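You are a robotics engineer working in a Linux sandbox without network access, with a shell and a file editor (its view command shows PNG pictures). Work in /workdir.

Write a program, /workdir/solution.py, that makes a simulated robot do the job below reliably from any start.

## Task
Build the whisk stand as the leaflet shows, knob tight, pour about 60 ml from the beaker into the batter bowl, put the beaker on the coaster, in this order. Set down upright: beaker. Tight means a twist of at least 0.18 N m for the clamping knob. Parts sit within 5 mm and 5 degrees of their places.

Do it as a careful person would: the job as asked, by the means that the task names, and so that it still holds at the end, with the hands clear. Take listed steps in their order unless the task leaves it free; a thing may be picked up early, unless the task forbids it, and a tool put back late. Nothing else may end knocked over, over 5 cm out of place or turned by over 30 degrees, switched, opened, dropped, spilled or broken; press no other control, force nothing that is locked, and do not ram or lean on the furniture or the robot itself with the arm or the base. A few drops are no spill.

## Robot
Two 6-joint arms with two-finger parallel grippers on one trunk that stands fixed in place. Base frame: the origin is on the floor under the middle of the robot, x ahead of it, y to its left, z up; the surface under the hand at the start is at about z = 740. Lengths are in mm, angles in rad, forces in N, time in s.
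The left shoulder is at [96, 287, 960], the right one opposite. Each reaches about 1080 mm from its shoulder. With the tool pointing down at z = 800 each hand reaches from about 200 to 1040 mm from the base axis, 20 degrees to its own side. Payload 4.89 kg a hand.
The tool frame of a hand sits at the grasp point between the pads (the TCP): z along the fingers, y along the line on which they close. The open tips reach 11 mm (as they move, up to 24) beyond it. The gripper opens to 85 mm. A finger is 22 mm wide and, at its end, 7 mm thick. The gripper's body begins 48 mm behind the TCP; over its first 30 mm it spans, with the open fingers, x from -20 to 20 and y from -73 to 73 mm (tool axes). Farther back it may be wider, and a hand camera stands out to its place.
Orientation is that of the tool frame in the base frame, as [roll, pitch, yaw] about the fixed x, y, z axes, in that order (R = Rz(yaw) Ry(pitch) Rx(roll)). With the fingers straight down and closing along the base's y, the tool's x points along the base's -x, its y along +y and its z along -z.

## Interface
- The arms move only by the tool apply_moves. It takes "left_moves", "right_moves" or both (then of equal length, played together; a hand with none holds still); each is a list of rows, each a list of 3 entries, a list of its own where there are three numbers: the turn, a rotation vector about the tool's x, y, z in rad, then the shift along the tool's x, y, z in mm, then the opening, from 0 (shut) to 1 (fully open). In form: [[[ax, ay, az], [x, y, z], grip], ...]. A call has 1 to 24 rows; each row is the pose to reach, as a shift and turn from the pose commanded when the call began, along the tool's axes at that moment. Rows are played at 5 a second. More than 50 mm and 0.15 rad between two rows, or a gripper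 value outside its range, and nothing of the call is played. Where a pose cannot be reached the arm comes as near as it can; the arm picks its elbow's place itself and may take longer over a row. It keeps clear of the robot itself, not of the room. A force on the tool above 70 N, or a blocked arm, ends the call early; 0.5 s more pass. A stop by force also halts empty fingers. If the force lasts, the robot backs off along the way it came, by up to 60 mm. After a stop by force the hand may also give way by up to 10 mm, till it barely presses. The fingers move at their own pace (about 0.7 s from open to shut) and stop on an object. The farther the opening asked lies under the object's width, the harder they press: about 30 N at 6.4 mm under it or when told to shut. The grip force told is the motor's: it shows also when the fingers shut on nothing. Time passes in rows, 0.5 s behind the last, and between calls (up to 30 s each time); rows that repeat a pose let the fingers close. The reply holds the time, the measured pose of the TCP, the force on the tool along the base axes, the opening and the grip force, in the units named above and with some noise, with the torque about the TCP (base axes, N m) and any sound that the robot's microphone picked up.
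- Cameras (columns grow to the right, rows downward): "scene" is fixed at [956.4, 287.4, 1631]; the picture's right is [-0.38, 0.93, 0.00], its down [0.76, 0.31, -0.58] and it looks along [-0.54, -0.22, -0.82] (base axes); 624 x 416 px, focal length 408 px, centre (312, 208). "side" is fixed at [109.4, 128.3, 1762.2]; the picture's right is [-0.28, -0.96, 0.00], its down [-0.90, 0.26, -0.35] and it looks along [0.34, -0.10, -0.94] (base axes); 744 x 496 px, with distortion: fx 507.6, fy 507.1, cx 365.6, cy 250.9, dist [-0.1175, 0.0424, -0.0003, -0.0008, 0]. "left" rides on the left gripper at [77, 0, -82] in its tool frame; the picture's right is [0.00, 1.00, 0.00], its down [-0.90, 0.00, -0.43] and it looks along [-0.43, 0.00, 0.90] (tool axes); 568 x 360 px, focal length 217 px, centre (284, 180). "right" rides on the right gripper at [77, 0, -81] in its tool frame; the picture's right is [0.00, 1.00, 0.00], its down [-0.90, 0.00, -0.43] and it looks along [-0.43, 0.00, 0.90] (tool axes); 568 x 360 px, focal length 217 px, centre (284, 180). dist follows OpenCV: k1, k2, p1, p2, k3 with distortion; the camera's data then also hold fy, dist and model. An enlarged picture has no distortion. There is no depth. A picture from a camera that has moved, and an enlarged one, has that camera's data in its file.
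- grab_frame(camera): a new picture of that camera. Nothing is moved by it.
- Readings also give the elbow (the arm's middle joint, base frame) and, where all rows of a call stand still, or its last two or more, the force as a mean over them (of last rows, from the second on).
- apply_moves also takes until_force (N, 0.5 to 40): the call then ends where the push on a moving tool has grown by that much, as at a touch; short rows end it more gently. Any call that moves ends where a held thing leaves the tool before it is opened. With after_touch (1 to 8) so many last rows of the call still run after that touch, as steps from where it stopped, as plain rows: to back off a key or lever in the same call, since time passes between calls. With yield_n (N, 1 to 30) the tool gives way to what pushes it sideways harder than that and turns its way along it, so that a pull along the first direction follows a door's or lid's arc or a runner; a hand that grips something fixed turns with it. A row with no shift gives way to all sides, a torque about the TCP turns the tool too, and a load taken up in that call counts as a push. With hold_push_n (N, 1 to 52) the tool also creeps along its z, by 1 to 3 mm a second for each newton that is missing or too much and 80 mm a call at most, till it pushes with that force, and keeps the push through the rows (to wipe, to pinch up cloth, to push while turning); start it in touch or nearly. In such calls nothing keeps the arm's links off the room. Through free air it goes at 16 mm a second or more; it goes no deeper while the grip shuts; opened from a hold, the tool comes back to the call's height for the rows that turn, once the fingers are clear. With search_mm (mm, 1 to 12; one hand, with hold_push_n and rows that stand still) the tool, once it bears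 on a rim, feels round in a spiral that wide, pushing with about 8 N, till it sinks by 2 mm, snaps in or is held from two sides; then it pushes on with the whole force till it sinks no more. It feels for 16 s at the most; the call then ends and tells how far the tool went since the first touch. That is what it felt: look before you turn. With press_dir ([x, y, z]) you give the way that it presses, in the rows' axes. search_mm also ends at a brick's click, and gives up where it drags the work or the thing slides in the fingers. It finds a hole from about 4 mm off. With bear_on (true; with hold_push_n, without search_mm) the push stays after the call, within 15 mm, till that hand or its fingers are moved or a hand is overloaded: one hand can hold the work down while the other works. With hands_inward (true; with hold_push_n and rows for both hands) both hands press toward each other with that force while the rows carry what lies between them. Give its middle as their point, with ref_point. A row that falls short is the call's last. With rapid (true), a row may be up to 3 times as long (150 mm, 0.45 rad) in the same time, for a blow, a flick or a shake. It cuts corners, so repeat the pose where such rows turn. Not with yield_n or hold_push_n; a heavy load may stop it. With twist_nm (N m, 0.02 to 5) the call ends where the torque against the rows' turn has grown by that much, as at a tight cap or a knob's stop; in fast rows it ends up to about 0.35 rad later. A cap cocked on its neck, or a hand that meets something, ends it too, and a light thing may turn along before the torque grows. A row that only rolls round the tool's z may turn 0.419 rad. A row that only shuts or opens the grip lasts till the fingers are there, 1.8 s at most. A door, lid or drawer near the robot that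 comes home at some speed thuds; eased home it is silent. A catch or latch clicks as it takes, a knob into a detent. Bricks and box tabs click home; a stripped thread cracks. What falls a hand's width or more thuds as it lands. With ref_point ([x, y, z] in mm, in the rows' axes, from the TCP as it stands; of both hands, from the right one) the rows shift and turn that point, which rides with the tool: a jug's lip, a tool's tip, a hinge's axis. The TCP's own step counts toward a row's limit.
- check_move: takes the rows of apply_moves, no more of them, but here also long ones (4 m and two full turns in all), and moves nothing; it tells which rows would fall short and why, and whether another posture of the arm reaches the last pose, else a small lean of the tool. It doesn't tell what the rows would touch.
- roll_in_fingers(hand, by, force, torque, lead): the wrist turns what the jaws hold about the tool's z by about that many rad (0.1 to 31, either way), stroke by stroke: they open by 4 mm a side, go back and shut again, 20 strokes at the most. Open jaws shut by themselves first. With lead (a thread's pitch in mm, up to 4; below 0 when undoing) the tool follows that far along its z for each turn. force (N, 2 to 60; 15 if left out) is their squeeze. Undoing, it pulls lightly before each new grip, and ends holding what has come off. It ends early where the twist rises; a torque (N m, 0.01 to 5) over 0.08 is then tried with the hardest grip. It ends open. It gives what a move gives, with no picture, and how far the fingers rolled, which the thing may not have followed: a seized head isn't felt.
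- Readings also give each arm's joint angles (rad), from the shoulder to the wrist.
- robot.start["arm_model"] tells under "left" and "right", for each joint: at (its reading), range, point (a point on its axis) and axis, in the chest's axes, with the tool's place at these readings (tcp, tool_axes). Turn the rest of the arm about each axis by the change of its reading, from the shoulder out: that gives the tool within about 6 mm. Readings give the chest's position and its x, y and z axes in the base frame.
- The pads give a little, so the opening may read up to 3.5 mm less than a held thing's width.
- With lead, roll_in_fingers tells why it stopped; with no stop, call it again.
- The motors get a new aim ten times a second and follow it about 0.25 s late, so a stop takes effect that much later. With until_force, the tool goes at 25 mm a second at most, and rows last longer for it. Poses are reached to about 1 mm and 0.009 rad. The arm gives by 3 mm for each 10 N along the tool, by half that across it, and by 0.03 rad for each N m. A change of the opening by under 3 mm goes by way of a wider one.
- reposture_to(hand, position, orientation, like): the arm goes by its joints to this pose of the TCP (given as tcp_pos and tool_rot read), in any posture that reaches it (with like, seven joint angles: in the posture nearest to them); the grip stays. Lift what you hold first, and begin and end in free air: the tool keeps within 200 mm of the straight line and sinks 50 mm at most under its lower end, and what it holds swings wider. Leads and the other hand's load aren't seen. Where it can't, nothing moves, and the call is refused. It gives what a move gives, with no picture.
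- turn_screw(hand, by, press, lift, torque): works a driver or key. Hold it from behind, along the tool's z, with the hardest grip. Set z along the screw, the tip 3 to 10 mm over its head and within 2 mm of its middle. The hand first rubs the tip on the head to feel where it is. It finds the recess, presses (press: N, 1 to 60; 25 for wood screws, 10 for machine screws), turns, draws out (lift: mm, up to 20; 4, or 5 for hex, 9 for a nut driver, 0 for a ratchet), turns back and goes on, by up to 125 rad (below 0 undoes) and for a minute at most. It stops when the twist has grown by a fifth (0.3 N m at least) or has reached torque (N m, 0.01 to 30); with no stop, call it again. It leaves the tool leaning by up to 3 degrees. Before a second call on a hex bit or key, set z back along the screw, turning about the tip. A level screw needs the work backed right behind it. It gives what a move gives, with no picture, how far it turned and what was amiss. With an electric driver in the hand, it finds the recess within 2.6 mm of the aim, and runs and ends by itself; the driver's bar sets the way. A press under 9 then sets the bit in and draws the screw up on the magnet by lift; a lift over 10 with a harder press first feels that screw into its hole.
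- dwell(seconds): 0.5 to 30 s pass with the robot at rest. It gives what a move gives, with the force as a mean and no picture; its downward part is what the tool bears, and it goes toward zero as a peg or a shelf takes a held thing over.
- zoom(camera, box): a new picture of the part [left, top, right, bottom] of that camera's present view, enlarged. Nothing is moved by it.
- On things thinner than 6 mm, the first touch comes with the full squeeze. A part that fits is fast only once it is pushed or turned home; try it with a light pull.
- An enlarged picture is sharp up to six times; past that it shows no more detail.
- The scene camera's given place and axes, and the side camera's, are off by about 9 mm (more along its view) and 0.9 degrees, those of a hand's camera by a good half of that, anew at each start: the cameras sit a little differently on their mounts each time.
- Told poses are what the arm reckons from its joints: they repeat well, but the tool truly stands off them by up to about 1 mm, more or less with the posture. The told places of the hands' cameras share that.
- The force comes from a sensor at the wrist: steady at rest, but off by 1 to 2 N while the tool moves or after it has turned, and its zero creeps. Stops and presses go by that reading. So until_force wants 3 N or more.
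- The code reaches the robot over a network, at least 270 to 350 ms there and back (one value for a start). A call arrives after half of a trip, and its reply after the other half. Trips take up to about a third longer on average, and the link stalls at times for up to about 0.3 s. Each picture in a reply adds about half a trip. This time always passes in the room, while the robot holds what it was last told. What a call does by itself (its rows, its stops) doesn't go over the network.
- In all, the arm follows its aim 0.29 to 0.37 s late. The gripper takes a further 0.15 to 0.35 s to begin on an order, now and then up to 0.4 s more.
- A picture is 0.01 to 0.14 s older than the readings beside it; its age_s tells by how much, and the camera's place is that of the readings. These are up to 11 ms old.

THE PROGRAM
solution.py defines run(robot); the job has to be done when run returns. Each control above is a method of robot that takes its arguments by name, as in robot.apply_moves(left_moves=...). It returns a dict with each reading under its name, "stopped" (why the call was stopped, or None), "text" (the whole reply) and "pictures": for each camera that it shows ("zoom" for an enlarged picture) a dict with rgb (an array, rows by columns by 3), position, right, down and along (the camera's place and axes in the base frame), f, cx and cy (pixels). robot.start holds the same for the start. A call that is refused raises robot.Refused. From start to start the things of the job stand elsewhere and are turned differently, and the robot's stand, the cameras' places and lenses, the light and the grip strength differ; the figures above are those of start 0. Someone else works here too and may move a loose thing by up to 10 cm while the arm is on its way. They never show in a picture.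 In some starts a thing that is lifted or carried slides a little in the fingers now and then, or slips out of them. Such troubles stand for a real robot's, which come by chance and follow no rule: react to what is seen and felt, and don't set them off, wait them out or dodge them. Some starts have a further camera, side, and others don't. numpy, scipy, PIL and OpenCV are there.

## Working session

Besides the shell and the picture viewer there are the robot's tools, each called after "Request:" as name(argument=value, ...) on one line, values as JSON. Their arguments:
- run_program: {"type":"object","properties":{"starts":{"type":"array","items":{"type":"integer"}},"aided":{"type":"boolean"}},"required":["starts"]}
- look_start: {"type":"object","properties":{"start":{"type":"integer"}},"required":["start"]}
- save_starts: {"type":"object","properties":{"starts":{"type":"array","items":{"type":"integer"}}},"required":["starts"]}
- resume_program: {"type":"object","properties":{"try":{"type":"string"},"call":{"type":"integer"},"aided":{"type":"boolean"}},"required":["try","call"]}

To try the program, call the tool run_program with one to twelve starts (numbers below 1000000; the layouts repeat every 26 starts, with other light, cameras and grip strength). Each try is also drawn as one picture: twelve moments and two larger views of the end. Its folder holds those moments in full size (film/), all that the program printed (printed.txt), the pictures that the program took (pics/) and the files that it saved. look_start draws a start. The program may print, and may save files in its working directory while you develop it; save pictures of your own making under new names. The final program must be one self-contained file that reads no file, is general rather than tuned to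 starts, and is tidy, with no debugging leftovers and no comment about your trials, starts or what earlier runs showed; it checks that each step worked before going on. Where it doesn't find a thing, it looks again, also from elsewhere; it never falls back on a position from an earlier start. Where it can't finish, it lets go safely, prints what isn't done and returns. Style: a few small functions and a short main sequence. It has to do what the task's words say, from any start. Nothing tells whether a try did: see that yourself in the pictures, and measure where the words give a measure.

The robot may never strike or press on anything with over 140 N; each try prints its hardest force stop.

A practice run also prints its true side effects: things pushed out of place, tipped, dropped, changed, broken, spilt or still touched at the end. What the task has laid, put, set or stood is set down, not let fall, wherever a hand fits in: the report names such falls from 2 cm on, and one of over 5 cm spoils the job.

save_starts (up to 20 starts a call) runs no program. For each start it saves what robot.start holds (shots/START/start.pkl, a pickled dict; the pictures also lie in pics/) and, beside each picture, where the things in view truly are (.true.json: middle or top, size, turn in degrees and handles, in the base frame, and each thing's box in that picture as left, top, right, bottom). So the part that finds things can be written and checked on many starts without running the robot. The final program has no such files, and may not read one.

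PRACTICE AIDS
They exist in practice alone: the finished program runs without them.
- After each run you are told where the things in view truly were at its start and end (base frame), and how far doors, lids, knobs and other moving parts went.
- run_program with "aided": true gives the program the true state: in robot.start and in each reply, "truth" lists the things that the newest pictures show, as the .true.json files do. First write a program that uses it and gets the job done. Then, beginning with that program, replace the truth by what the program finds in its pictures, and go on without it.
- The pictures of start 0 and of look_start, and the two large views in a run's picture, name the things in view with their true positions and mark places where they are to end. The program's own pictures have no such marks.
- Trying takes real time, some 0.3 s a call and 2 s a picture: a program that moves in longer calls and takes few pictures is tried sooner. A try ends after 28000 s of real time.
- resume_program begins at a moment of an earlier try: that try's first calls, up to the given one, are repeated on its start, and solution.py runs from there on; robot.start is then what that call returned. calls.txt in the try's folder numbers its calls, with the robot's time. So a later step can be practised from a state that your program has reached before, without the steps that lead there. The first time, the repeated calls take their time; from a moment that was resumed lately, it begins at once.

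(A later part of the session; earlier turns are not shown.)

```bash
cd /workdir && sed -n 520,1000p solution.py
```

```text
            count = count + seen
        edges = [total[0] * np.cos(double) + total[1] * np.sin(double) for double in around(self.BEARINGS)]
        return np.rint(np.clip(np.array([*total[2:], *edges]) / count, 0, 1) * 7).astype(np.uint8)

    def best_places(self, thing, attitude, rise):
        """The best scores and poses of the thing in that attitude, with its lowest point up to rise."""
        corner = place(attitude, thing.skin).min(0)
        pose, eye = shift(*-corner) @ attitude, UP * 1e5
        points, directions = thing.edges(pose, eye)
        bearing = np.rint(np.arctan2(directions[:, 1], directions[:, 0]) / np.pi * self.BEARINGS) % self.BEARINGS
        edges = np.c_[points / self.CELL, bearing + len(COLOUR_RANGES)][abs(directions[:, 2]) < 0.9]
        skin = place(pose, thing.skin)
        skin = np.c_[skin / self.CELL, thing.colours][thing.shows(pose, skin, eye) & (thing.colours != PLAIN)]
        groups = [[edges[::2], edges[1::2]], [skin[skin[:, 3] == colour] for colour in set(skin[:, 3])]]
        size = (int(rise / self.CELL) + 1) * self.shape[1] * self.shape[2]
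        edge, colour = (sum(self.votes(group, size) // len(kind) for group in kind) for kind in groups)
        score = np.multiply(edge, np.uint8(colour // 2 + 15), dtype=np.uint16).reshape(-1, *self.shape[1:])
        for _ in range(30 if attitude[2, 2] > 0.99 else 6):
            z, y, x = np.unravel_index(score.argmax(), score.shape)
            yield int(score[z, y, x]), shift(*self.low + self.CELL * np.array([x, y, z])) @ pose
            score[:, max(y - 6, 0):y + 7, max(x - 6, 0):x + 7] = 0

    def votes(self, marks, size):
        """For each shift of the marks (cell and cue), the sum of the cues under 36 of them."""
        marks = np.rint(marks[marks[:, 2] < self.shape[0]]).astype(int)
        total = np.zeros(size, np.uint8)
        for x, y, z, cue in marks[np.arange(36) * len(marks) // 36] if len(marks) else ():
            cells = self.cells[cue, max((z * self.shape[1] + y) * self.shape[2] + x, 0):][:size]
            total[:len(cells)] += cells
        return total


def attitudes(thing):
    """The ways in which the thing may stand, lean or lie."""
    count = int(2 * np.pi * thing.radius / 10) + 1
    for lean in rad(thing.leans):
        if lean > 1:
            yield from (turn(z=heading) @ turn(x=lean) for heading in around(count))
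        elif not thing.fold:
            yield from (turn(z=heading) @ turn(x=lean) for heading in around(int(count * np.sin(lean)) + 1))
        elif lean == 0:
            yield from (turn(z=heading / thing.fold) for heading in around(count // thing.fold + 2))


def likeness(thing, pose, views):
    """How well the views show the thing's edges at that pose, from 0 to 1; edges that coincide count once."""
    scores, weights = [[LIKE_ENOUGH]], [[12]]
    for view in views:
        points, _, gap, scale, clear = match_edges(view, *thing.edges(pose, view.pose[:3, 3]), 1.5)
        pixel = view.project(points)[0] @ [1, 1j]
        crowd = np.maximum(1 - abs(pixel[:, None] - pixel) * scale / 3, 0).sum(0)
        scores.append(clear * np.exp(-0.5 * gap ** 2 / (0.2 + 0.4 * scale ** 2)))
        weights.append(1 / crowd)
    return np.average(np.concatenate(scores), weights=np.concatenate(weights))


def tint(thing, pose, views):
    """How well the views show the thing's colours at that pose, from 0.3 to 1."""
    skin, scores = place(pose, thing.skin), [np.zeros(3)]
    for view in views:
        pixels = view.project(skin)[0]
        seen = (sample(view.free, pixels) > 0) & thing.shows(pose, skin, view.pose[:3, 3]) & (thing.colours != PLAIN)
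        columns, rows = np.rint(pixels[seen]).astype(int).T
        scores.append(view.colours[rows, columns, thing.colours[seen]])
    return min(1, 0.3 + np.concatenate(scores).mean()) if thing.colours.max() > PLAIN else 1


def overlaps(thing, pose):
    """Whether the thing would stick in another one; it may dip into the hole of the column rest."""
    skin = place(pose, thing.skin)
    return any(np.mean(other.distance(other.pose, skin) < (-13 if other is REST else -3)) > 0.12
               for other in thing.others())


def guesses(thing, cues):
    """Distinct likely poses, the best first, upright and other ones in turn."""
    rise = 60 if thing in PARTS else 24 if any(thing.leans) else 8
    hits = [hit for attitude in attitudes(thing) for hit in cues.best_places(thing, attitude, rise)]
    ends = thing.middle + thing.radius * np.array([UP, -UP, (thing.fold == 1, 0, 0)])
    kinds = [], []
    for _, pose in sorted(hits, key=lambda hit: -hit[0]):
        kind = kinds[int(pose[2, 2] < 0.8)]
        if len(kind) < 45 and all(norm(place(pose, ends) - place(guess, ends), axis=1).max() > 30 for guess in kind):
            kind.append(pose)
    return [pose for pair in itertools.zip_longest(*kinds) for pose in pair if pose is not None]


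def search(thing, views, cues):
    """The likeness and the pose of the best match for the thing."""
    best = 0, None
    for tried, guess in enumerate(guesses(thing, cues)):
        pose = fit(thing, guess, views, thing.slack, (7, 5, 3, 2))
        score = 0 if overlaps(thing, pose) else likeness(thing, pose, views) * tint(thing, pose, views)
        if score > best[0]:
            best = score, pose
        if tried >= 3 and best[0] > 0.42:
            break
    return best
# ---------------------------------------------------------------- arms

def lost(thing, how="is not where it was"):
    """Forgets where the thing is, or the stand that it is part of."""
    (FOOT if thing.seated else thing).pose = None
    return Trouble(f"the {thing.name} {how}")


class Hand:
    """One arm with its gripper and its camera."""
    UPPER_ARM, FOREARM, ASIDE, WRIST, TOOL = 425, 392, 134, 100, 242

    def __init__(self, robot, name):
        self.robot, self.name, self.side = robot, name, 1 if name == "left" else -1
        self.base = np.add(robot.start["chest position"], robot.start["arm_model"][name]["point"][0])
        self.other = self.held = self.hold = self.pinch = None
        self.grip, self.mount, self.heard, self.misses = 1.0, np.eye(4), "", 0
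        self.home = lookout(self, 330, 600, 1230, 0, 0)
        self.parked = self.arm(self.home)[1]
        self.read(robot.start)
        self.wide = View(robot.start["pictures"][name], self)
        self.bracket = inv(self.pose) @ self.wide.told

    def read(self, reply):
        axes = Rotation.from_euler("xyz", reply[self.name + "_tool_rot"]).as_rotvec()
        self.pose = shift(*reply[self.name + "_tcp_pos"]) @ turn(*axes)
        self.opening = reply[self.name + "_opening"]
        self.balls = np.vstack([self.arm(self.pose)[1], gripper_at(self.pose, self.opening)[::-3]])
        return reply

    def play(self, poses, **options):
        """Moves through the poses and gives the last reply."""
        while True:
            poses = between(self.pose, poses[0], 49, 0.149) + poses[1:]
            ways, poses = [inv(self.pose) @ pose for pose in poses[:23]], poses[23:]
            rows = [[rotvec(way).tolist(), way[:3, 3].tolist(), self.grip] for way in ways + ways[-1:]]
            reply = self.read(self.robot.apply_moves(**{self.name + "_moves": rows}, **options))
            self.heard += reply["text"].partition("heard:")[2]
            if self.held and (self.opening < self.pinch.width / 4 or "left the tool" in reply["text"]):
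                thing, self.held = self.held, None
                raise lost(thing, "slipped out")
            if reply["stopped"] or not poses:
                return reply

    def go(self, pose, mm=20, **options):
        return self.play(between(self.pose, pose, mm, 0.1), **options)

    def open_to(self, opening):
        self.grip = min(opening / 85, 1.0)
        return self.play([self.pose])

    def look(self, points=None):
        """A new view, enlarged so that it just shows the points."""
        if points is None:
            return View(self.robot.grab_frame(camera=self.name)["pictures"][self.name], self)
        self.wide.told = self.pose @ self.bracket
        size = np.array(self.wide.free.shape[::-1], float)
        pixels = np.clip(self.wide.project(points)[0], 0, size)
        part = size * np.clip(((np.ptp(pixels, axis=0) + 24) / size).max(), 1 / 5, 0.99)
        corner = np.clip((pixels.min(0) + pixels.max(0) - part) / 2, 0, size - part)
        box = np.r_[corner, corner + part].tolist()
        return View(self.robot.zoom(camera=self.name, box=box)["pictures"]["zoom"], self)

    def posture(self, pose):
        """Swing, reach and height of the wrist, and pitch, roll and twist of the tool."""
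        x, y, height = place(pose, -self.TOOL * UP) - self.base
        reach = np.sqrt(max(x * x + y * y - self.ASIDE ** 2, 0))
        swing = np.arctan2(y, x) + self.side * np.arctan2(self.ASIDE, reach)
        axes = turn(z=-swing) @ pose @ DOWN
        return np.array([swing, reach, height, np.arctan2(axes[0, 2], axes[2, 2]),
                         -np.arcsin(np.clip(axes[1, 2], -1, 1)), np.arctan2(axes[1, 0], axes[1, 1])])

    def pose_of(self, posture):
        swing, reach, height, pitch, roll, twist = posture
        wrist = shift(*self.base) @ turn(z=swing) @ shift(reach, -self.side * self.ASIDE, height)
        return wrist @ turn(y=pitch) @ turn(x=roll) @ turn(z=twist) @ DOWN @ shift(z=self.TOOL)

    def arm(self, pose):
        """How far the joints stay from their limits at that pose, and balls that fill the arm."""
        swing, reach, height, pitch, roll, twist = self.posture(pose)
        out, up = reach - self.WRIST * np.cos(pitch), height + self.WRIST * np.sin(pitch)
        a, b = self.UPPER_ARM, self.FOREARM
        bend = np.arccos(np.clip((out * out + up * up - a * a - b * b) / (2 * a * b), -1, 1))
        lean = np.arctan2(out, up) - np.arctan2(b * np.sin(bend), a + b * np.cos(bend))
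        slack = min(2.2 - abs(swing), 1.8 - abs(lean), bend - 0.2, 2.8 - bend, (reach - 60) / 300,
                    2.9 - abs(lean + bend - pitch - 1.8), 1.35 - abs(roll), 3.0 - abs(twist))
        elbow = a * np.sin(lean), a * np.cos(lean)
        balls = [(t * elbow[0], 138, t * elbow[1], 60) for t in (0, 0.25, 0.5, 0.75, 1)]
        balls += [(out + t * (elbow[0] - out), 7, up + t * (elbow[1] - up), 48) for t in (1, 0.8, 0.6, 0.4, 0.2, 0)]
        balls += [(out + t * (reach - out), self.ASIDE, up + t * (height - up), 64) for t in (-0.15, 1)]
        balls = np.array(balls + [(out, -18, up, 64), (out, 70, up, 52)])
        balls[:, :3] = place(turn(z=swing), balls[:, :3] * [1, -self.side, 1]) + self.base
        return slack, balls


def gripper_at(pose, opening):
    balls = gripper_balls(int(min(opening, 85)))
    return np.c_[place(pose, balls[:, :3]), balls[:, 3]]


def ball_gap(a, b):
    return (norm(a[:, None, :3] - b[:, :3], axis=2) - a[:, 3:] - b[:, 3]).min()


def gaps(balls, but=()):
    """How far the balls stay from the table, from the robot's trunk and from each thing near them."""
    (x, y, z, r), points = balls.T, balls[:, :3]
    found = [z - TABLE_Z - r, np.minimum(np.maximum(x - 160, z - 810), np.hypot(x, y) - 70) - r]
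    for thing in THINGS:
        if thing.pose is not None and thing not in but:
            near = norm(points - thing.centre, axis=1) < thing.radius + r + 40
            if near.any():
                found.append(thing.distance(thing.pose, points[near]) - r[near])
    return np.array([gap.min() for gap in found])


def strain(hand, pose, opening, but=()):
    """How awkward and cramped a pose is; infinite where it is out of reach or touches something."""
    slack, arm = hand.arm(pose)
    if slack < 0.05:
        return np.inf
    gripper = gripper_at(pose, opening)
    room = np.r_[gaps(np.vstack([arm, gripper]), but), ball_gap(arm[:10], gripper[-14:]),
                 ball_gap(np.vstack([arm, gripper[-14:]]), hand.other.parked) / 4 - 15]
    if room.min() < 1:
        return np.inf
    return 0.3 / min(slack, 0.8) + np.maximum(4 / room - 0.1, 0).sum() + 1 + pose[2, 2]


def room_at(hand, pose):
    """The least gap round the arm and its load; below 0 where the pose is out of reach."""
    slack, arm = hand.arm(pose)
    if slack < 0:
        return -100
    gripper = gripper_at(pose, max(hand.opening, 85 * hand.grip))
    balls = np.vstack([arm, gripper])
    if hand.held:
        skin = place(pose @ hand.hold, hand.held.skin[::3])
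        balls = np.vstack([balls, np.c_[skin, np.zeros(len(skin))]])
    return min(*gaps(balls, [hand.held]), ball_gap(balls[::2], hand.other.balls) - 30,
               ball_gap(arm[:10], gripper[-14:]) + 20)


def sweeps(hand, start, end, arch):
    """Arched ways across: the one that is easiest for the joints or those that keep the beaker upright."""
    a, b = hand.posture(start), hand.posture(end)
    span, bulge = abs(b - a), np.array([0, 500 - (a[1] + b[1]) / 2, 400, 0, 0, 0]) * arch / 400
    length = norm([span[0] * max(a[1], b[1]) + hand.TOOL * norm(span[3:5]), *(span + 3 * abs(bulge))[1:3]])
    yaw = rotvec(end @ inv(start))[2]
    for yaw in (yaw, yaw - np.copysign(2 * np.pi, yaw)) if hand.held is BEAKER else (0,):
        count = max(norm([span[0] + span[5], *span[3:5]]) / 0.07, abs(yaw) / 0.05, length / (15 if yaw else 22))
        parts = np.linspace(0, 1, int(count) + 2)[1:-1]
        poses = [hand.pose_of(a + t * (b - a) + 4 * t * (1 - t) * bulge) for t in parts]
        if hand.held is BEAKER:
            poses = [shift(*place(pose, -hand.TOOL * UP)) @ turn(z=t * yaw) @ turn(*rotvec(start)) @ shift(z=hand.TOOL)
                     for t, pose in zip(parts, poses)]
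        yield poses + [end]


def headroom(hand, pose):
    """How far the hand can go straight up from the pose."""
    need = min(room_at(hand, pose), 8) - 4
    return next((z for z in range(0, 400, 20) if room_at(hand, shift(z=z + 20) @ pose) < need), 400)


def route(hand, goal):
    """The lowest clear way to the goal: up, across and down."""
    def clear(pose):
        need = min(room - 3 + norm((pose - end)[:2, 3]) / 8 for room, end in zip(rooms, ends))
        return room_at(hand, pose) > (min(need, 10) if tight else 25)

    ends = hand.pose, goal
    rooms, rises = [max(room_at(hand, end), 0) for end in ends], [headroom(hand, end) for end in ends]
    lowest = 780 if norm((goal - hand.pose)[:2, 3]) < 170 else 930
    for tight, arch, height in itertools.product((False, True), (0, 100, 250), range(lowest, 1300, 50)):
        tops = [shift(z=np.clip(height - end[2, 3], 0, rise)) @ end for end, rise in zip(ends, rises)]
        for across in sweeps(hand, *tops, arch):
            if all(map(clear, across[::-5] + across)):
                legs = between(hand.pose, tops[0], 22, 1), across, between(tops[1], goal, 22, 1)
                stops = [hand.pose] + [pose for leg in legs for pose in leg[1::2] + leg[-1:]]
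                return [pose for a, b in itertools.pairwise(stops) for pose in between(a, b, 48, 0.145)]
    raise Trouble(f"the {hand.name} arm finds no clear way")


def travel(hand, goal):
    stopped = hand.play(route(hand, goal))["stopped"]
    if stopped or norm((hand.pose - goal)[:3, 3]) > 15:
        raise Trouble(f"the {hand.name} arm fell short ({stopped})")


def lookout(hand, x, y, z, yaw, tilt):
    """The tool's pose with its camera at that place, mirrored for the right hand."""
    return shift(x, hand.side * y, z) @ turn(z=-hand.side * rad(yaw)) @ turn(y=-rad(tilt)) @ DOWN @ shift(-77, 0, 81)


def park(hand):
    """Swings the arm out to its side; a load keeps its lean."""
    home = hand.pose_of(np.r_[hand.posture(hand.home)[:3], hand.posture(hand.pose if hand.held else hand.home)[3:]])
    if norm((hand.pose - home)[:3, 3]) > 20:
        travel(hand, home)


# ---------------------------------------------------------------- looking

LOOKOUTS = [(300, 40, 1200, 0, 5), (520, 30, 1190, -90, -15), (720, 200, 1220, -140, 5),
            (680, 330, 1220, 0, -15), (540, 500, 1200, 90, 10), (360, 300, 1200, 20, -20)]


def far_lookouts():
    """Lookouts that show the table behind the leaflet."""
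    x = 800 if LEAFLET.pose is None else min(LEAFLET.centre[0] + 110, 920)
    return [(x, y, 1170, -120, -25) for y in (0, 170, 340, 510)]


def tour(hands, spots, raised=0):
    """Views from the lookouts by each free hand in turn."""
    views = []
    for hand in (hand for hand in hands if not hand.held):
        park(hand.other)
        hand.grip = 1.0
        for spot in spots:
            with contextlib.suppress(Trouble):
                travel(hand, shift(z=raised) @ lookout(hand, *spot))
                views.append(hand.look())
    if not views:
        raise Trouble("no lookout can be reached")
    return views


def find(things, views):
    """Seeks the things and gives the bare spots; what the views don't show is left without a pose."""
    cues = Cues(views)
    spots = list(cues.bare_spots())
    for thing in things:
        thing.pose = None
    for thing in sorted(THINGS, key=things.__contains__):
        if thing in things:
            score, pose = search(thing, views, cues)
            if score > (0.22 if thing is HOLDER else 0.32):
                thing.pose = pose
                thing.pose = best_fit(thing, views, thing.slack, shift(*thing.centre), 12 * (thing in PARTS))
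        if thing.pose is not None and thing is not BOARD:
            cues.strike(thing)
    return spots


def first_calibration(hands, views):
    """Takes for the foot the guess that the cameras' mounts can be fitted to best."""
    trials = []
    for guess in guesses(FOOT, Cues(views, high=(1170, 640, TABLE_Z + 70)))[:5]:
        FOOT.pose, hands[0].mount, hands[1].mount = guess, np.eye(4), np.eye(4)
        calibrate(hands, [FOOT], views, (16, 12, 9, 6, 4, 3, 2))
        trials.append((likeness(FOOT, FOOT.pose, views), [hand.mount for hand in hands]))
        if trials[-1][0] > 0.55:
            break
    hands[0].mount, hands[1].mount = max(trials, key=lambda trial: trial[0])[1]


def survey(hands):
    views = tour(hands, LOOKOUTS)
    first_calibration(hands, views)
    BARE_SPOTS[:] = find(THINGS, views)
    flat = [thing for thing in (BOARD, FOOT, REST) if thing.pose is not None]
    if BOARD in flat:
        BOARD.pose[2, 3] = TABLE_Z + 0.2
    calibrate(hands, flat, views, (4, 3, 2, 2))
    for thing in THINGS:
        if thing.pose is not None and thing not in flat:
            thing.pose = fit(thing, thing.pose, views, thing.slack, (3, 2))
    missing = [thing for thing in THINGS if thing.pose is None]
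    if missing:
        find(missing, views + tour(hands[::-1], LOOKOUTS, 80))


def seek(hands, needed, raised):
    """Looks round again where a needed thing is lost, for it and for all that has moved."""
    missing = [thing for thing in needed if thing.pose is None]
    if missing:
        views = tour(sorted(hands, key=lambda hand: -norm(hand.pose - hand.home)), LOOKOUTS, raised)
        moved = [thing for thing in THINGS if not (thing.seated or holder(hands, thing))
                 and (thing.pose is None or likeness(thing, thing.pose, views) < LIKE_ENOUGH)]
        BARE_SPOTS[:] = find(moved, views)
    for thing in missing:
        if thing.pose is None:
            find([thing], tour(hands, far_lookouts()))
        if thing.pose is None:
            raise Trouble(f"the {thing.name} is not to be seen")
        if thing in SMALL:
            tell_way_up(hands, thing)
    for thing in SEATS if FOOT in missing else ():
        thing.pose = seat(thing) if thing.seated else thing.pose


def close_view(hand, thing):
    return hand.look(place(thing.pose, thing.skin))


def examine(hand, thing, pose, line=0):
    """Close views of the thing from both sides of a pose of the tool, or from both ends of a line."""
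    park(hand.other)
    hand.grip, views, across = 1.0, [], unit((pose[:3, 1] + 4 * line) * [1, 1, 0])
    heights = range(60, 300 if pose[2, 2] < -0.85 else 180, 40)
    for side in (-across, across):
        spots = (shift(*far * side + z * UP) @ pose @ shift(z=-40) for far in (80, 40, 0) for z in heights)
        travel(hand, next((spot for spot in spots if room_at(hand, spot) > 26), shift(z=50) @ pose))
        views.append(close_view(hand, thing))
    return views


def overhead(hands, thing, height):
    """The hand and the pose that stand most easily that high over the thing's middle."""
    poses = [shift(*thing.centre + height * UP) @ turn(z=heading) @ DOWN for heading in around(8)]
    return min(itertools.product(hands, poses), key=lambda way: strain(*way, 0, [thing]))


def best_fit(thing, views, slack, frame, tries=0, starts=()):
    """The fit that begins at the thing's pose, unless a try a little off it or another start is clearly better."""
    nudges = np.random.default_rng(1).normal(size=(tries, 6)) * np.minimum(slack, (5, 5, 5, *[5 / thing.radius] * 3))
    starts = [*starts, *(frame @ step(nudge) @ inv(frame) @ thing.pose for nudge in nudges)]
    score = functools.partial(likeness, thing, views=views)
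    rough = sorted((fit(thing, start, views, slack, (7, 4, 2.5), frame) for start in starts), key=score)
    poses = [fit(thing, start, views, slack, (3, 2, 1.2, 0.8), frame) for start in [thing.pose] + rough[-4:]]
    return max(poses, key=lambda pose: score(pose) + 0.04 * (pose is poses[0]))


def refit(thing, views, slack=None, starts=()):
    """Corrects the thing's pose, if the last view shows it about there."""
    pose = best_fit(thing, views, slack or thing.slack, shift(*thing.centre), 12, starts)
    if likeness(thing, pose, views[-1:]) < LIKE_ENOUGH:
        raise lost(thing)
    thing.pose = pose


def tumbles(thing):
    """Other ways in which a small thing may lie at its place."""
    if thing not in SMALL:
        return []
    leans = np.r_[0, np.outer(rad([30, 60, 90, 180]), np.exp(1j * around(12))).ravel()]
    spins = rotvec(upright(thing.pose))[2] + rad([0, 30] if thing.fold else [0])
    frames = [shift(*thing.centre) @ turn(lean.real, lean.imag) @ turn(z=spin) for lean in leans for spin in spins]
    frames += [thing.pose @ shift(*thing.middle + z * UP) @ turn(x=np.pi) for z in range(-9, 10, 3)]
    return [frame @ shift(*-thing.middle) for frame in frames]


def tell_way_up(hands, thing):
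    """Sees from close by how a thing lies that is too small to tell from afar."""
    hand, pose = overhead(hands, thing, 60)
    refit(thing, examine(hand, thing, pose, thing.pose[:3, 2]), starts=tumbles(thing))


# ---------------------------------------------------------------- gripping

Grip = collections.namedtuple("Grip", "pose width depth cost")

# Where the pads meet a thing, its width there, how far the tips reach past that point, and in degrees the
# fingers' tilts off its axis and their twists; the costly ones serve to free a thing or to turn it over.
Pinch = collections.namedtuple("Pinch", "point width depth tilts cost twists", defaults=[(0, 180)])
PINCHES = {
    COLUMN: [Pinch((0, 0, 129), 14, 7, [0], 0, [0]), Pinch((0, 0, 78), 20, 2.5, [45, 60], 0.3),
             Pinch((0, 0, 55), 20, 4, [60, 75], 1), Pinch((0, 0, 90), 20, 6, [90], 1)],
    BOWL: [Pinch((0, 70.5, 64), 4.4, 11, [0], 0)],
    ARM: [Pinch((-3, 0, 11), 34, 7, [0], 0, [0]), Pinch((-45, 0, 11), 24, 7, [0], 0.7, [0]),
          Pinch((0, 0, 13), 34, 4, [20, 40], 1), Pinch((-55, 0, 13), 24, 4, [20, 40], 1.5)],
    KNOB: [Pinch((0, 0, 18), 31, 8, [0], 0, [0]), Pinch((0, 0, 18), 31, 6, [25, 40, 55], 0.3),
           Pinch((0, 0, 20), 31, 4, [0, 25, 40], 2),
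           Pinch((0, 0, 18), 31, 6, [80], 3), Pinch((0, 0, 11), 31, 5, [125, 140], 3),
           Pinch((0, 0, 12.5), 25, 5, [90], 4, [-90, 90]), Pinch((0, 0, 16), 31, 4, [180], 6, [0])],
    WHISK: [Pinch((0, 0, 135), 51.8, 9, [0], 0, [0]), Pinch((0, 0, 136), 51.8, 6, [30, 45, 60, 75], 0.3),
            Pinch((0, 0, 136), 51.8, 15, [90], 0.3), Pinch((0, 0, 79), 12.6, 8, [90], 3)],
    MOTOR: [Pinch((0, 0, 56), 48, 15, [45, 60, 75, 90], 0), Pinch((0, 0, 105), 22, 4, [0], 3, [0]),
            Pinch((0, 0, 85), 46, 10, [45, 90], 3), Pinch((0, 0, 28), 48, 10, [90, 125], 4)],
    BATTERY: [Pinch((0, 0, 26), 46.6, 12, [0, 25, 45], 0), Pinch((0, 0, 22), 46.6, 14, [65, 90], 0.3),
              Pinch((0, 0, 20), 46.6, 12, [125, 140], 3), Pinch((0, 0, 20), 46.6, 12, [180], 6, [0]),
              Pinch((0, 0, 21.5), 43, 10, [90], 6, [-90, 90])],
    BEAKER: [Pinch((0, 0, 62), 53, 20, [52, 60], 0, [0])]}


def grips(thing):
    """The ways to hold a thing, as poses of the tool in its frame."""
    sky = np.arctan2(thing.pose[2, 1], thing.pose[2, 0])
    headings = around(max(thing.fold, 2)) if thing in (COLUMN, ARM) else sky + around(24)
    for point, width, depth, tilts, cost, twists in PINCHES[thing]:
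        for heading, tilt, twist in itertools.product(headings, rad(tilts), rad(twists)):
```

```bash
cd /workdir && sed -n 1000,1483p solution.py
```

```text
        for heading, tilt, twist in itertools.product(headings, rad(tilts), rad(twists)):
            lean = turn(x=-0.18) if thing is BOWL else turn(y=-tilt)
            spot = shift(*point) @ turn(z=heading) if thing is ARM else turn(z=heading) @ shift(*point)
            seen_end_on = twist > 0 and thing in (COLUMN, MOTOR)
            tool = spot @ lean @ turn(z=twist) @ DOWN @ shift(z=depth - tip_z(width))
            yield Grip(tool, width, depth, cost + seen_end_on)


def pick_cost(hand, thing, grip):
    """The cost of taking the thing so, and the opening to come with."""
    pose = thing.pose @ grip.pose
    if pose[2, 2] > -0.3:
        return np.inf, 0
    shut = strain(hand, pose, grip.width, [thing])
    best, failures = (np.inf, 0), sum(norm((pose - failed)[:3, :3]) < 0.45 for failed in thing.failed)
    for spare in (26, 16, 9) if shut < np.inf else ():
        opening = grip.width + spare
        way = max(strain(hand, shift(z=z) @ pose, opening, [] if z else [thing]) for z in (0, 18, 50))
        best = min(best, (grip.cost + 2 * failures + max(shut, way) + 10 / spare, opening))
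    return best


def choose(hands, thing, plan, limit=np.inf):
    """The best hand, grip and opening, counting the cost of what plan(hand, grip) does after the pick."""
    picks = [(*pick_cost(hand, thing, grip), hand, grip) for hand in hands for grip in grips(thing)]
    least, best = limit, None
    for cost, opening, hand, grip in sorted(picks, key=lambda pick: pick[0]):
        total = cost + plan(hand, grip)[0] if cost + 0.5 < least else np.inf
        if total < least:
            least, best = total, (hand, grip, opening)
    return best


def facing(grip):
    """The heading of the fingers round the thing's axis."""
    return np.arctan2(grip.pose[1, 2], grip.pose[0, 2])


def pads(grip):
    """Where the pads meet the thing, in the tool's frame."""
    return shift(z=tip_z(grip.width) - grip.depth)


def holder(hands, thing):
    return next((hand for hand in hands if hand.held is thing), None)


def present_grip(hand):
    return hand.pinch._replace(pose=inv(hand.hold))


def grasp(hand, thing, grip, opening, views):
    hand.grip = min(opening / 85, 1.0)
    travel(hand, shift(z=45) @ thing.pose @ grip.pose)
    refit(thing, views + [close_view(hand, thing)])
    if hand.go(thing.pose @ grip.pose, until_force=8)["stopped"]:
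        raise lost(thing, "is blocked by something")
    hand.open_to(0)
    if not max(grip.width - 5, 1.1) < hand.opening < grip.width + 4:
        hand.open_to(opening)
        raise lost(thing, "was missed")
    hold = inv(hand.pose) @ thing.pose
    hand.held, hand.hold = thing, shift(y=(inv(grip.pose) - hold)[1, 3]) @ hold
    hand.pinch, hand.heard, hand.misses = grip, "", 0


def fetch(hands, thing, plan):
    """Picks the thing up, unless it is held already; gives the hand and what is planned for it."""
    hand = holder(hands, thing)
    if not hand:
        choice = choose(hands, thing, plan)
        if not choice:
            raise lost(thing, "cannot be taken")
        hand, grip, opening = choice
        aim = thing.pose @ grip.pose
        views = examine(hand, thing, aim)
        refit(thing, views, starts=tumbles(thing))
        if norm(rotvec(inv(aim) @ thing.pose @ grip.pose) * [1, 1, 0.5]) > 0.35:
            raise Trouble(f"the {thing.name} has turned")
        thing.failed.append(aim)
        grasp(hand, thing, grip, opening, views)
        taken_from, thing.failed = thing.pose, []
        hand.go(shift(z=30) @ hand.pose, 6)
        check_hold(hand)
        if shaky(hand):
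            set_down(hand, taken_from)
            raise Trouble(f"the {thing.name} slid in the fingers")
    cost, way = plan(hand, present_grip(hand))
    if cost == np.inf:
        raise Trouble(f"there is no room for the {thing.name} as it is held")
    return hand, way


def check_hold(hand):
    """Sees how the thing sits in the fingers now, and gives the view of it."""
    thing, frame = hand.held, hand.pose @ pads(hand.pinch)
    thing.pose = hand.pose @ hand.hold
    slack, sunk = RIM_HELD if thing is BOWL else PINCHED, [shift(z=-drop) @ thing.pose for drop in range(0, 45, 5)]
    views = [hand.look(np.vstack([place(pose, thing.skin) for pose in sunk[:5]]))]
    firm = best_fit(thing, views, FIRM, frame)
    slid = best_fit(thing, views, slack, frame, 50, sunk)
    thing.pose = slid if likeness(thing, slid, views) > 1.25 * likeness(thing, firm, views) else firm
    hand.hold = inv(hand.pose) @ thing.pose
    return views[0]


def shaky(hand):
    """Whether the held thing has slid too far to work with."""
    slide, core = hand.pinch.pose @ hand.hold, (hand.pinch.pose @ pads(hand.pinch))[2, 3] * UP
    farthest, steepest = (3, 0.08) if hand.held is KNOB else (10, 0.25)
    return norm(place(slide, core) - core) > farthest or angle(slide[:3, 2], UP) > steepest


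def carry(hand, goal):
    """Takes the held thing to the goal and gives a view of it there."""
    park(hand.other)
    travel(hand, goal)
    view = check_hold(hand)
    if shaky(hand):
        raise Trouble(f"the {hand.held.name} slid in the fingers")
    return view


def set_down(hand, pose):
    """Lowers the held thing until it rests at about that pose, and lets go."""
    thing = hand.held
    x, y, z = place(pose - hand.pose @ hand.hold, thing.middle)
    hand.go(shift(x, y) @ hand.pose, until_force=8)
    hand.go(shift(z=z - 25) @ hand.pose, 3, until_force=4)
    release(hand)
    thing.pose = pose


def release(hand):
    """Opens the fingers and draws them off upward."""
    hand.held.pose, hand.held, hand.pinch = hand.pose @ hand.hold, None, present_grip(hand)
    hand.open_to(hand.pinch.width + 20)
    hand.go(shift(z=55) @ hand.pose)


# ---------------------------------------------------------------- building the stand

# What each part rests on and where, how high up on the part that is, how deep it goes in,
# and how far short of that a light push may leave it.
Seat = collections.namedtuple("Seat", "base point height depth proud")
SEATS = {
    COLUMN: Seat(FOOT, (SOCKET_X, 0, 16), 0, 36, 5), BOWL: Seat(FOOT, (SEAT_X, 0, 16), 0, 8, 8),
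    ARM: Seat(COLUMN, (0, 0, 120), 0, 30, 5), KNOB: Seat(ARM, (0, 0, 10), -10, 10, 9),
    WHISK: Seat(ARM, (RING_X, 0, 20), 122, 122, 5), MOTOR: Seat(WHISK, (0, 0, 144), 0, 12, 7),
    BATTERY: Seat(MOTOR, (0, 0, 100), 0, 12, 7), BEAKER: Seat(COASTER, (0, 0, 8), 0, 10, 8)}
KNOB_PITCH, KNOB_TORQUE, PAD_GIVE = 1.25, 0.3, 2


def seat(thing, above=0):
    base, point, height, *_ = SEATS[thing]
    return upright(base.pose @ shift(*point)) @ shift(z=above - height)


def plan_seat(thing, hand, grip):
    """The cost and the best heading of the thing at its seat."""
    too_low = grip.pose[2, 3] < SEATS[thing].height or abs(grip.pose[2, 1]) > 0.7
    if too_low or angle(grip.pose[:3, 2], -UP) > (0.15 if thing is KNOB else 1.9):
        return np.inf, 0
    return min((strain(hand, seat(thing) @ turn(z=heading) @ grip.pose, grip.width + 20, [thing]), heading)
               for heading in around(thing.fold or 12))


def free_spots(hand, thing):
    """A few bare places for the thing, near and roomy ones first."""
    spots = []
    for spot, room in sorted(BARE_SPOTS, key=lambda bare: norm(bare[0] - hand.base) - 5 * bare[1]):
        wanted = len(spots) < 6 and room > thing.radius and all(norm(spot - other) > 55 for other in spots)
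        if wanted and gaps(np.array([[*spot, 90]]), [thing, BOARD])[1:].min() > 0:
            spots.append(spot)
    return spots


def plan_aside(thing, hand, grip):
    """The cost of putting the thing on a bare place, as near upright as the grip allows, and its pose there."""
    def cost(frame):
        from_behind = [turn(z=np.pi)] if thing is KNOB and lean else []
        return max(strain(hand, frame @ way @ resting @ grip.pose, grip.width + 20, [thing])
                   for way in [shift(), shift(z=100), *from_behind])

    tilt = angle(grip.pose[:3, 2], -UP) * (thing in PARTS)
    leans = [180] if tilt > 2.7 else [87] if tilt > 1.2 or thing is WHISK else [0, 87] if tilt > 0.6 else [0]
    frames = [shift(*spot) @ turn(z=heading) for spot in free_spots(hand, thing) for heading in around(12)]
    for lean in leans if frames else ():
        attitude = turn(y=rad(lean)) @ turn(z=-facing(grip)) @ shift(*-thing.middle)
        resting = shift(z=-place(attitude, thing.skin)[:, 2].min()) @ attitude
        best = min(frames, key=cost)
        if cost(best) < np.inf:
            return cost(best) + 5 * leans.index(lean), best @ resting
    return np.inf, None


def put_aside(hands, thing):
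    hand, goal = fetch(hands, thing, functools.partial(plan_aside, thing))
    park(hand.other)
    travel(hand, shift(z=40) @ goal @ inv(hand.hold))
    set_down(hand, goal)


def apart(a, b):
    return a.distance(a.pose, place(b.pose, b.skin)).min()


def make_room(hands, thing, plan):
    """Puts aside what is held in vain, a whisk that rests on the work, and whatever hinders taking the thing."""
    for hand in (hand for hand in hands if hand.held):
        if hand.held is not thing or hand.misses > 1 or shaky(hand) or plan(hand, present_grip(hand))[0] == np.inf:
            put_aside(hands, hand.held)
    loose = [part for part in PARTS if part.pose is not None and not part.seated]
    if WHISK in loose and thing is not WHISK and min(apart(thing, WHISK), apart(FOOT, WHISK)) < 4:
        put_aside(hands, WHISK)
    for limit in (7, 10, 14, 20):
        if holder(hands, thing) or choose(hands, thing, plan, limit):
            return
        for part in sorted(loose, key=functools.partial(apart, thing)):
            if apart(thing, part) < 80 and choose(hands, part, functools.partial(plan_aside, part)):
                put_aside(hands, part)
                break


def vantage(hand):
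    """A pose near the held thing's seat from which the camera sees that seat past the thing."""
    thing = hand.held
    base, depth = SEATS[thing].base, SEATS[thing].depth
    mouth = place(seat(thing, depth + 2), [(20 * np.cos(a), 20 * np.sin(a), 0) for a in around(12)])
    over = seat(thing, depth + 32) @ inv(hand.hold)

    def cost(pose):
        thing.pose, hand.wide.told = pose @ hand.hold, pose @ hand.bracket
        u, v = (hand.wide.project(mouth)[0] / hand.wide.centre).T
        seen = (abs(u - 1) < 0.9) & (abs(v - 0.6) < 0.55) & base.shows(base.pose, mouth, hand.wide.pose[:3, 3])
        return norm(pose - over) / 100 - 5 * seen.mean() + strain(hand, pose, hand.opening, [thing])

    offsets = [(r * np.cos(a), r * np.sin(a)) for r in (40, 70, 120) for a in around(8)]
    poses = sorted((shift(*offset) @ over for offset in offsets), key=cost)
    return next((pose for pose in poses if room_at(hand, pose) > 15), over)


def align(hand):
    """Brings the held thing just over its seat, looking at both on the way."""
    thing = hand.held
    base, depth = SEATS[thing].base, SEATS[thing].depth
    carry(hand, vantage(hand))
    refit(base, [close_view(hand, base)], SETTLED)
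    hand.go(seat(thing, depth + 25) @ inv(hand.hold))
    check_hold(hand)
    hand.go(seat(thing, depth + 4) @ inv(hand.hold), 10, until_force=8)


def lower(hand, force):
    """Lowers the held thing until it bears with that force; gives its height over its seat."""
    def height():
        return (hand.pose @ hand.hold - seat(hand.held))[2, 3]

    hand.go(shift(z=-height() - 6 - force / 3) @ hand.pose, 3, until_force=force)
    return 0 if "snap" in hand.heard else height()


def insert(hand):
    proud = SEATS[hand.held].proud
    if lower(hand, 8) > proud:
        hand.play([hand.pose], hold_push_n=10, search_mm=5, press_dir=(-hand.pose[2, :3]).tolist())
        if lower(hand, 5) > proud + 1:
            hand.misses += 1
            raise Trouble(f"the {hand.held.name} does not go in")


def tighten(hand):
    """Screws the held knob down; one that jams early is undone again."""
    rolled = 0
    for _ in range(5):
        reply = hand.read(hand.robot.roll_in_fingers(hand=hand.name, by=25, lead=KNOB_PITCH, torque=KNOB_TORQUE))
        rolled += reply["fingers rolled"]
        if reply["stopped"]:
            break
    if rolled < 15 or "torque" not in str(reply["stopped"]):
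        hand.read(hand.robot.roll_in_fingers(hand=hand.name, by=-min(rolled + 3, 31), lead=-KNOB_PITCH))
        raise Trouble("the knob does not screw down")
    ARM.pose = seat(ARM)


def press_home(hand, thing):
    """Presses on the thing's top with shut fingers."""
    pose = overhead([hand], thing, thing.middle[2] + tip_z(0))[1]
    travel(hand, shift(z=40) @ pose)
    hand.open_to(0)
    hand.go(shift(z=-25) @ pose, 3, until_force=42)
    hand.go(shift(z=55) @ hand.pose)


def check_seat(hand, thing, play=2):
    """Looks whether the thing sits in its place; a bowl that is off by more than the play is slid there."""
    thing.pose = seat(thing)
    for _ in range(4):
        views = examine(hand, thing, thing.pose @ hand.pinch.pose)
        refit(thing, views, FREE if thing is ARM else FLAT)
        miss = (seat(thing) - thing.pose)[:3, 3]
        if thing is not BOWL or norm(miss[:2]) < play:
            break
        grasp(hand, thing, hand.pinch, hand.pinch.width + 20, views)
        hand.go(shift(*miss[:2] + PAD_GIVE * unit(miss[:2])) @ hand.pose, 2)
        release(hand)
        thing.pose = upright(thing.pose)
    if abs(miss[2]) > 5 or norm(miss[:2]) > {BOWL: 4.5, BEAKER: 15}.get(thing, 8):
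        raise Trouble(f"the {thing.name} sits {norm(miss):.0f} mm off")
    thing.seated = True


def mount(thing, hands):
    plan = functools.partial(plan_seat, thing)
    make_room(hands, thing, plan)
    hand, heading = fetch(hands, thing, plan)
    hand.hold = hand.hold @ turn(z=-heading)
    align(hand)
    insert(hand)
    if thing is KNOB:
        tighten(hand)
    if thing in (MOTOR, BATTERY):
        lower(hand, 28)
    release(hand)
    if thing in (MOTOR, BATTERY) and "snap" not in hand.heard:
        press_home(hand, thing)
    check_seat(hand, thing)


def check_bowl(hands):
    """Makes sure that the rest of the building has left the bowl in its ring."""
    BOWL.pose = seat(BOWL)
    choice = choose(hands, BOWL, lambda *_: [0])
    if choice:
        hand, hand.pinch, _ = choice
        refit(FOOT, examine(hand, FOOT, BOWL.pose @ hand.pinch.pose), SETTLED)
        check_seat(hand, BOWL, 3.5)


# ---------------------------------------------------------------- pouring

POUR_ML, ML_PER_MM = 60, 1.5
# The batter is thick: what stays in the beaker, as a level, depends on how far it is tipped.
STAYING_LEVELS, TILTS = (17.5, 24, 30.5, 47), rad((108, 102, 96, 84))


def pouring(plan, tilt):
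    """The beaker's pose, tipped that far with its lip over the bowl."""
    bearing, aim, spin = plan
    lip = shift(-50, 0, 75.5 + np.interp(tilt, rad([0, 20, 65]), [105, 100, 55]))
    return seat(BOWL) @ turn(z=bearing) @ lip @ turn(z=aim) @ turn(y=tilt) @ shift(-26, 0, -85) @ turn(z=spin)


def plan_pour(known, hand, grip):
    """The cost, the side from which the beaker is tipped, the way that it points and how the hand holds it."""
    def cost(plan):
        worst = 0
        for tilt in rad([108, 0, 55, 30, 80]):
            worst = max(worst, strain(hand, pouring(plan, tilt) @ tool, grip.width, [BEAKER]))
            skin = np.pad(place(pouring(plan, tilt), BEAKER.skin[:150]), ((0, 0), (0, 1)))
            room = gaps(skin, [BEAKER]).min() if worst < np.inf else 0
            if room < 6:
                return np.inf
            worst = max(worst, 25 / room)
        return worst

    tool, key = turn(z=-facing(grip)) @ grip.pose, (hand, *grip.pose[2].round(2))
    if key not in known:
        plans = itertools.product(rad(range(-75, 76, 15)), rad(range(-80, 81, 20)), rad([-65, -55, 55, 65]))
        known[key] = *min((cost(plan), plan) for plan in plans), plan_seat(BEAKER, hand, grip)[0]
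    tipping, (bearing, aim, spin), setting_down = known[key]
    return tipping + setting_down, (bearing, aim, spin - facing(grip))


def level(view):
    """The height at which the batter's even colour ends on the near wall of the beaker; thin marks don't count."""
    eye = place(inv(BEAKER.pose), view.pose[:3, 3])
    heights, bearings = np.arange(8, 84, 0.5)[:, None], np.linspace(-0.6, 0.6, 25)
    spokes = np.exp(1j * (np.arctan2(eye[1], eye[0]) + bearings)) * (22 + heights / 30)
    jump = 0
    for slant in range(-12, 13, 2):
        wall = place(BEAKER.pose, np.dstack([spokes.real, spokes.imag, heights + slant * bearings]))
        shade = median_filter(np.log(sample(view.rgb, view.project(wall)[0]) + 15), (25, 1, 1), mode="nearest")
        sharp, lasting = shade[9:-5] - shade[5:-9], shade[14:] - shade[:-14]
        jump = np.maximum(jump, norm(np.median([sharp, lasting], axis=2), axis=2).min(0))
    first = np.argmax(jump > min(0.05, 0.6 * jump.max()))
    return heights[7 + first + np.argmax(jump[first:first + 12]), 0]


def flatten_coaster(hands):
    """Pushes a coaster that rocks on the board's edge a little farther onto the board."""
    at = place(inv(BOARD.pose), COASTER.centre)[:2]
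    way = BOARD.pose[:2, :2] @ (np.clip(at, [-350, -140], [350, 140]) - at)
    if 11 < norm(way) < 42:
        frame = shift(*COASTER.pose[:2, 3], TABLE_Z + 3 + tip_z(40)) @ turn(z=np.arctan2(way[1], way[0]))
        ways = [(hand, frame @ shift(-62) @ turn(z=flip) @ DOWN) for hand in hands for flip in around(2)]
        hand, pose = min(ways, key=lambda way: strain(*way, 40))
        before = COASTER.centre
        refit(COASTER, examine(hand, COASTER, pose))
        hand.grip, pose = 40 / 85, shift(*(COASTER.centre - before)[:2]) @ pose
        travel(hand, shift(z=30) @ pose)
        hand.go(pose, until_force=8)
        hand.go(shift(*way + 11 * unit(way)) @ hand.pose, 3, until_force=8)
        hand.go(shift(*-5 * unit(way), 55) @ hand.pose)
        COASTER.pose = shift(*COASTER.centre[:2] + way, TABLE_Z + 8)


def pour(hands):
    planner = functools.partial(plan_pour, {})
    make_room(hands, BEAKER, planner)
    hand, plan = fetch(hands, BEAKER, planner)
    now = level(carry(hand, pouring(plan, 0) @ inv(hand.hold)))
    BEAKER.full = BEAKER.full or now
    aim = wanted = BEAKER.full - POUR_ML / ML_PER_MM
    for _ in range(3):
        if now > wanted + 5:
            tilts = np.linspace(0, np.interp(aim, STAYING_LEVELS, TILTS), 21)
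            poses = [pouring(plan, tilt) @ inv(hand.hold) for tilt in tilts]
            hand.play(poses[1:])
            hand.robot.dwell(seconds=5)
            reached = min(range(len(poses)), key=lambda k: norm(rotvec(inv(hand.pose) @ poses[k])))
            hand.play(poses[reached::-1])
            now = level(check_hold(hand))
            aim -= (now - wanted) / 2
    print(f"About {(BEAKER.full - now) * ML_PER_MM:.0f} ml are poured.")
    if now > wanted + 8:
        raise Trouble("too little has come out")


# ---------------------------------------------------------------- the job

# Each step's name, its action and the things that it needs.
STEPS = [
    ("look round", survey, []),
    *((f"fit the {part.name}", functools.partial(mount, part), [FOOT, part])
      for part in (COLUMN, BOWL, ARM, KNOB, WHISK, MOTOR, BATTERY)),
    ("check the bowl", check_bowl, [FOOT]),
    ("lay the coaster flat", flatten_coaster, [FOOT, BOARD, COASTER]),
    ("pour", pour, [FOOT, BEAKER, COASTER]),
    ("put the beaker on the coaster", functools.partial(mount, BEAKER), [FOOT, BEAKER, COASTER])]


def attempt(hands, action, needed):
    """Tries the action a few times, backing off and looking round between the tries."""
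    for tried in range(10):
        try:
            seek(hands, needed, 40 * (tried % 3))
            action(hands)
            return True
        except (Trouble, hands[0].robot.Refused) as trouble:
            print(f"Trouble: {trouble}.")
            back_off(hands)
    return False


def back_off(hands):
    for hand in hands:
        with contextlib.suppress(Trouble):
            if hand.pose[2, 3] < 1000 or room_at(hand, hand.pose) < 25:
                hand.go(shift(z=max(50, 1000 - hand.pose[2, 3])) @ hand.pose, until_force=25)


def withdraw(hands):
    """Puts down what is still held and takes the hands clear."""
    for hand in hands:
        with contextlib.suppress(Trouble):
            if hand.held:
                put_aside(hands, hand.held)
        with contextlib.suppress(Trouble):
            if hand.held:
                set_down(hand, shift(z=TABLE_Z - hand.pose[2, 3]) @ hand.pose @ hand.hold)
            park(hand)


def run(robot):
    hands = Hand(robot, "right"), Hand(robot, "left")
    hands[0].other, hands[1].other = hands[::-1]
    steps = list(STEPS)
    while steps and attempt(hands, *steps[0][1:]):
        steps.pop(0)
    if holder(hands, BEAKER) and attempt(hands, *steps[-1][1:]):
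        steps.pop()
    withdraw(hands)
    print("Not done: " + ", ".join(name for name, *_ in steps) if steps else "Done.")
```

```bash
cd /workdir && ls runs/035_start150; tail -45 runs/035_start150/calls.txt | cut -c1-260
```

```text
calls.txt
film
film.png
pics
printed.txt
solution.py
195 670.8 s zoom
196 675.3 s apply_moves
197 675.7 s zoom
198 679.5 s apply_moves
199 682.2 s apply_moves
200 684.4 s apply_moves
201 684.8 s zoom
202 691.5 s apply_moves
203 693.2 s apply_moves
204 693.7 s zoom
205 694.7 s zoom
206 696.9 s apply_moves
207 697.3 s zoom
208 700.2 s apply_moves
209 702.6 s apply_moves
210 705.2 s apply_moves
211 708.5 s apply_moves
212 710.3 s apply_moves
213 713.1 s apply_moves
214 713.5 s zoom
215 716.3 s apply_moves
216 716.6 s zoom
217 729.5 s apply_moves
218 734.5 s apply_moves
219 735.7 s apply_moves
220 737.0 s apply_moves
221 745.4 s apply_moves
222 746.6 s apply_moves
223 754.9 s apply_moves
224 756.1 s apply_moves
225 763.5 s apply_moves
226 764.8 s apply_moves
227 774.0 s apply_moves
228 775.2 s apply_moves
229 783.2 s apply_moves
230 784.4 s apply_moves
231 793.5 s apply_moves
232 794.7 s apply_moves
233 803.1 s apply_moves
234 804.3 s apply_moves
235 813.5 s apply_moves
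236 814.7 s apply_moves
237 823.5 s apply_moves
238 824.7 s apply_moves
239 830.2 s apply_moves
```

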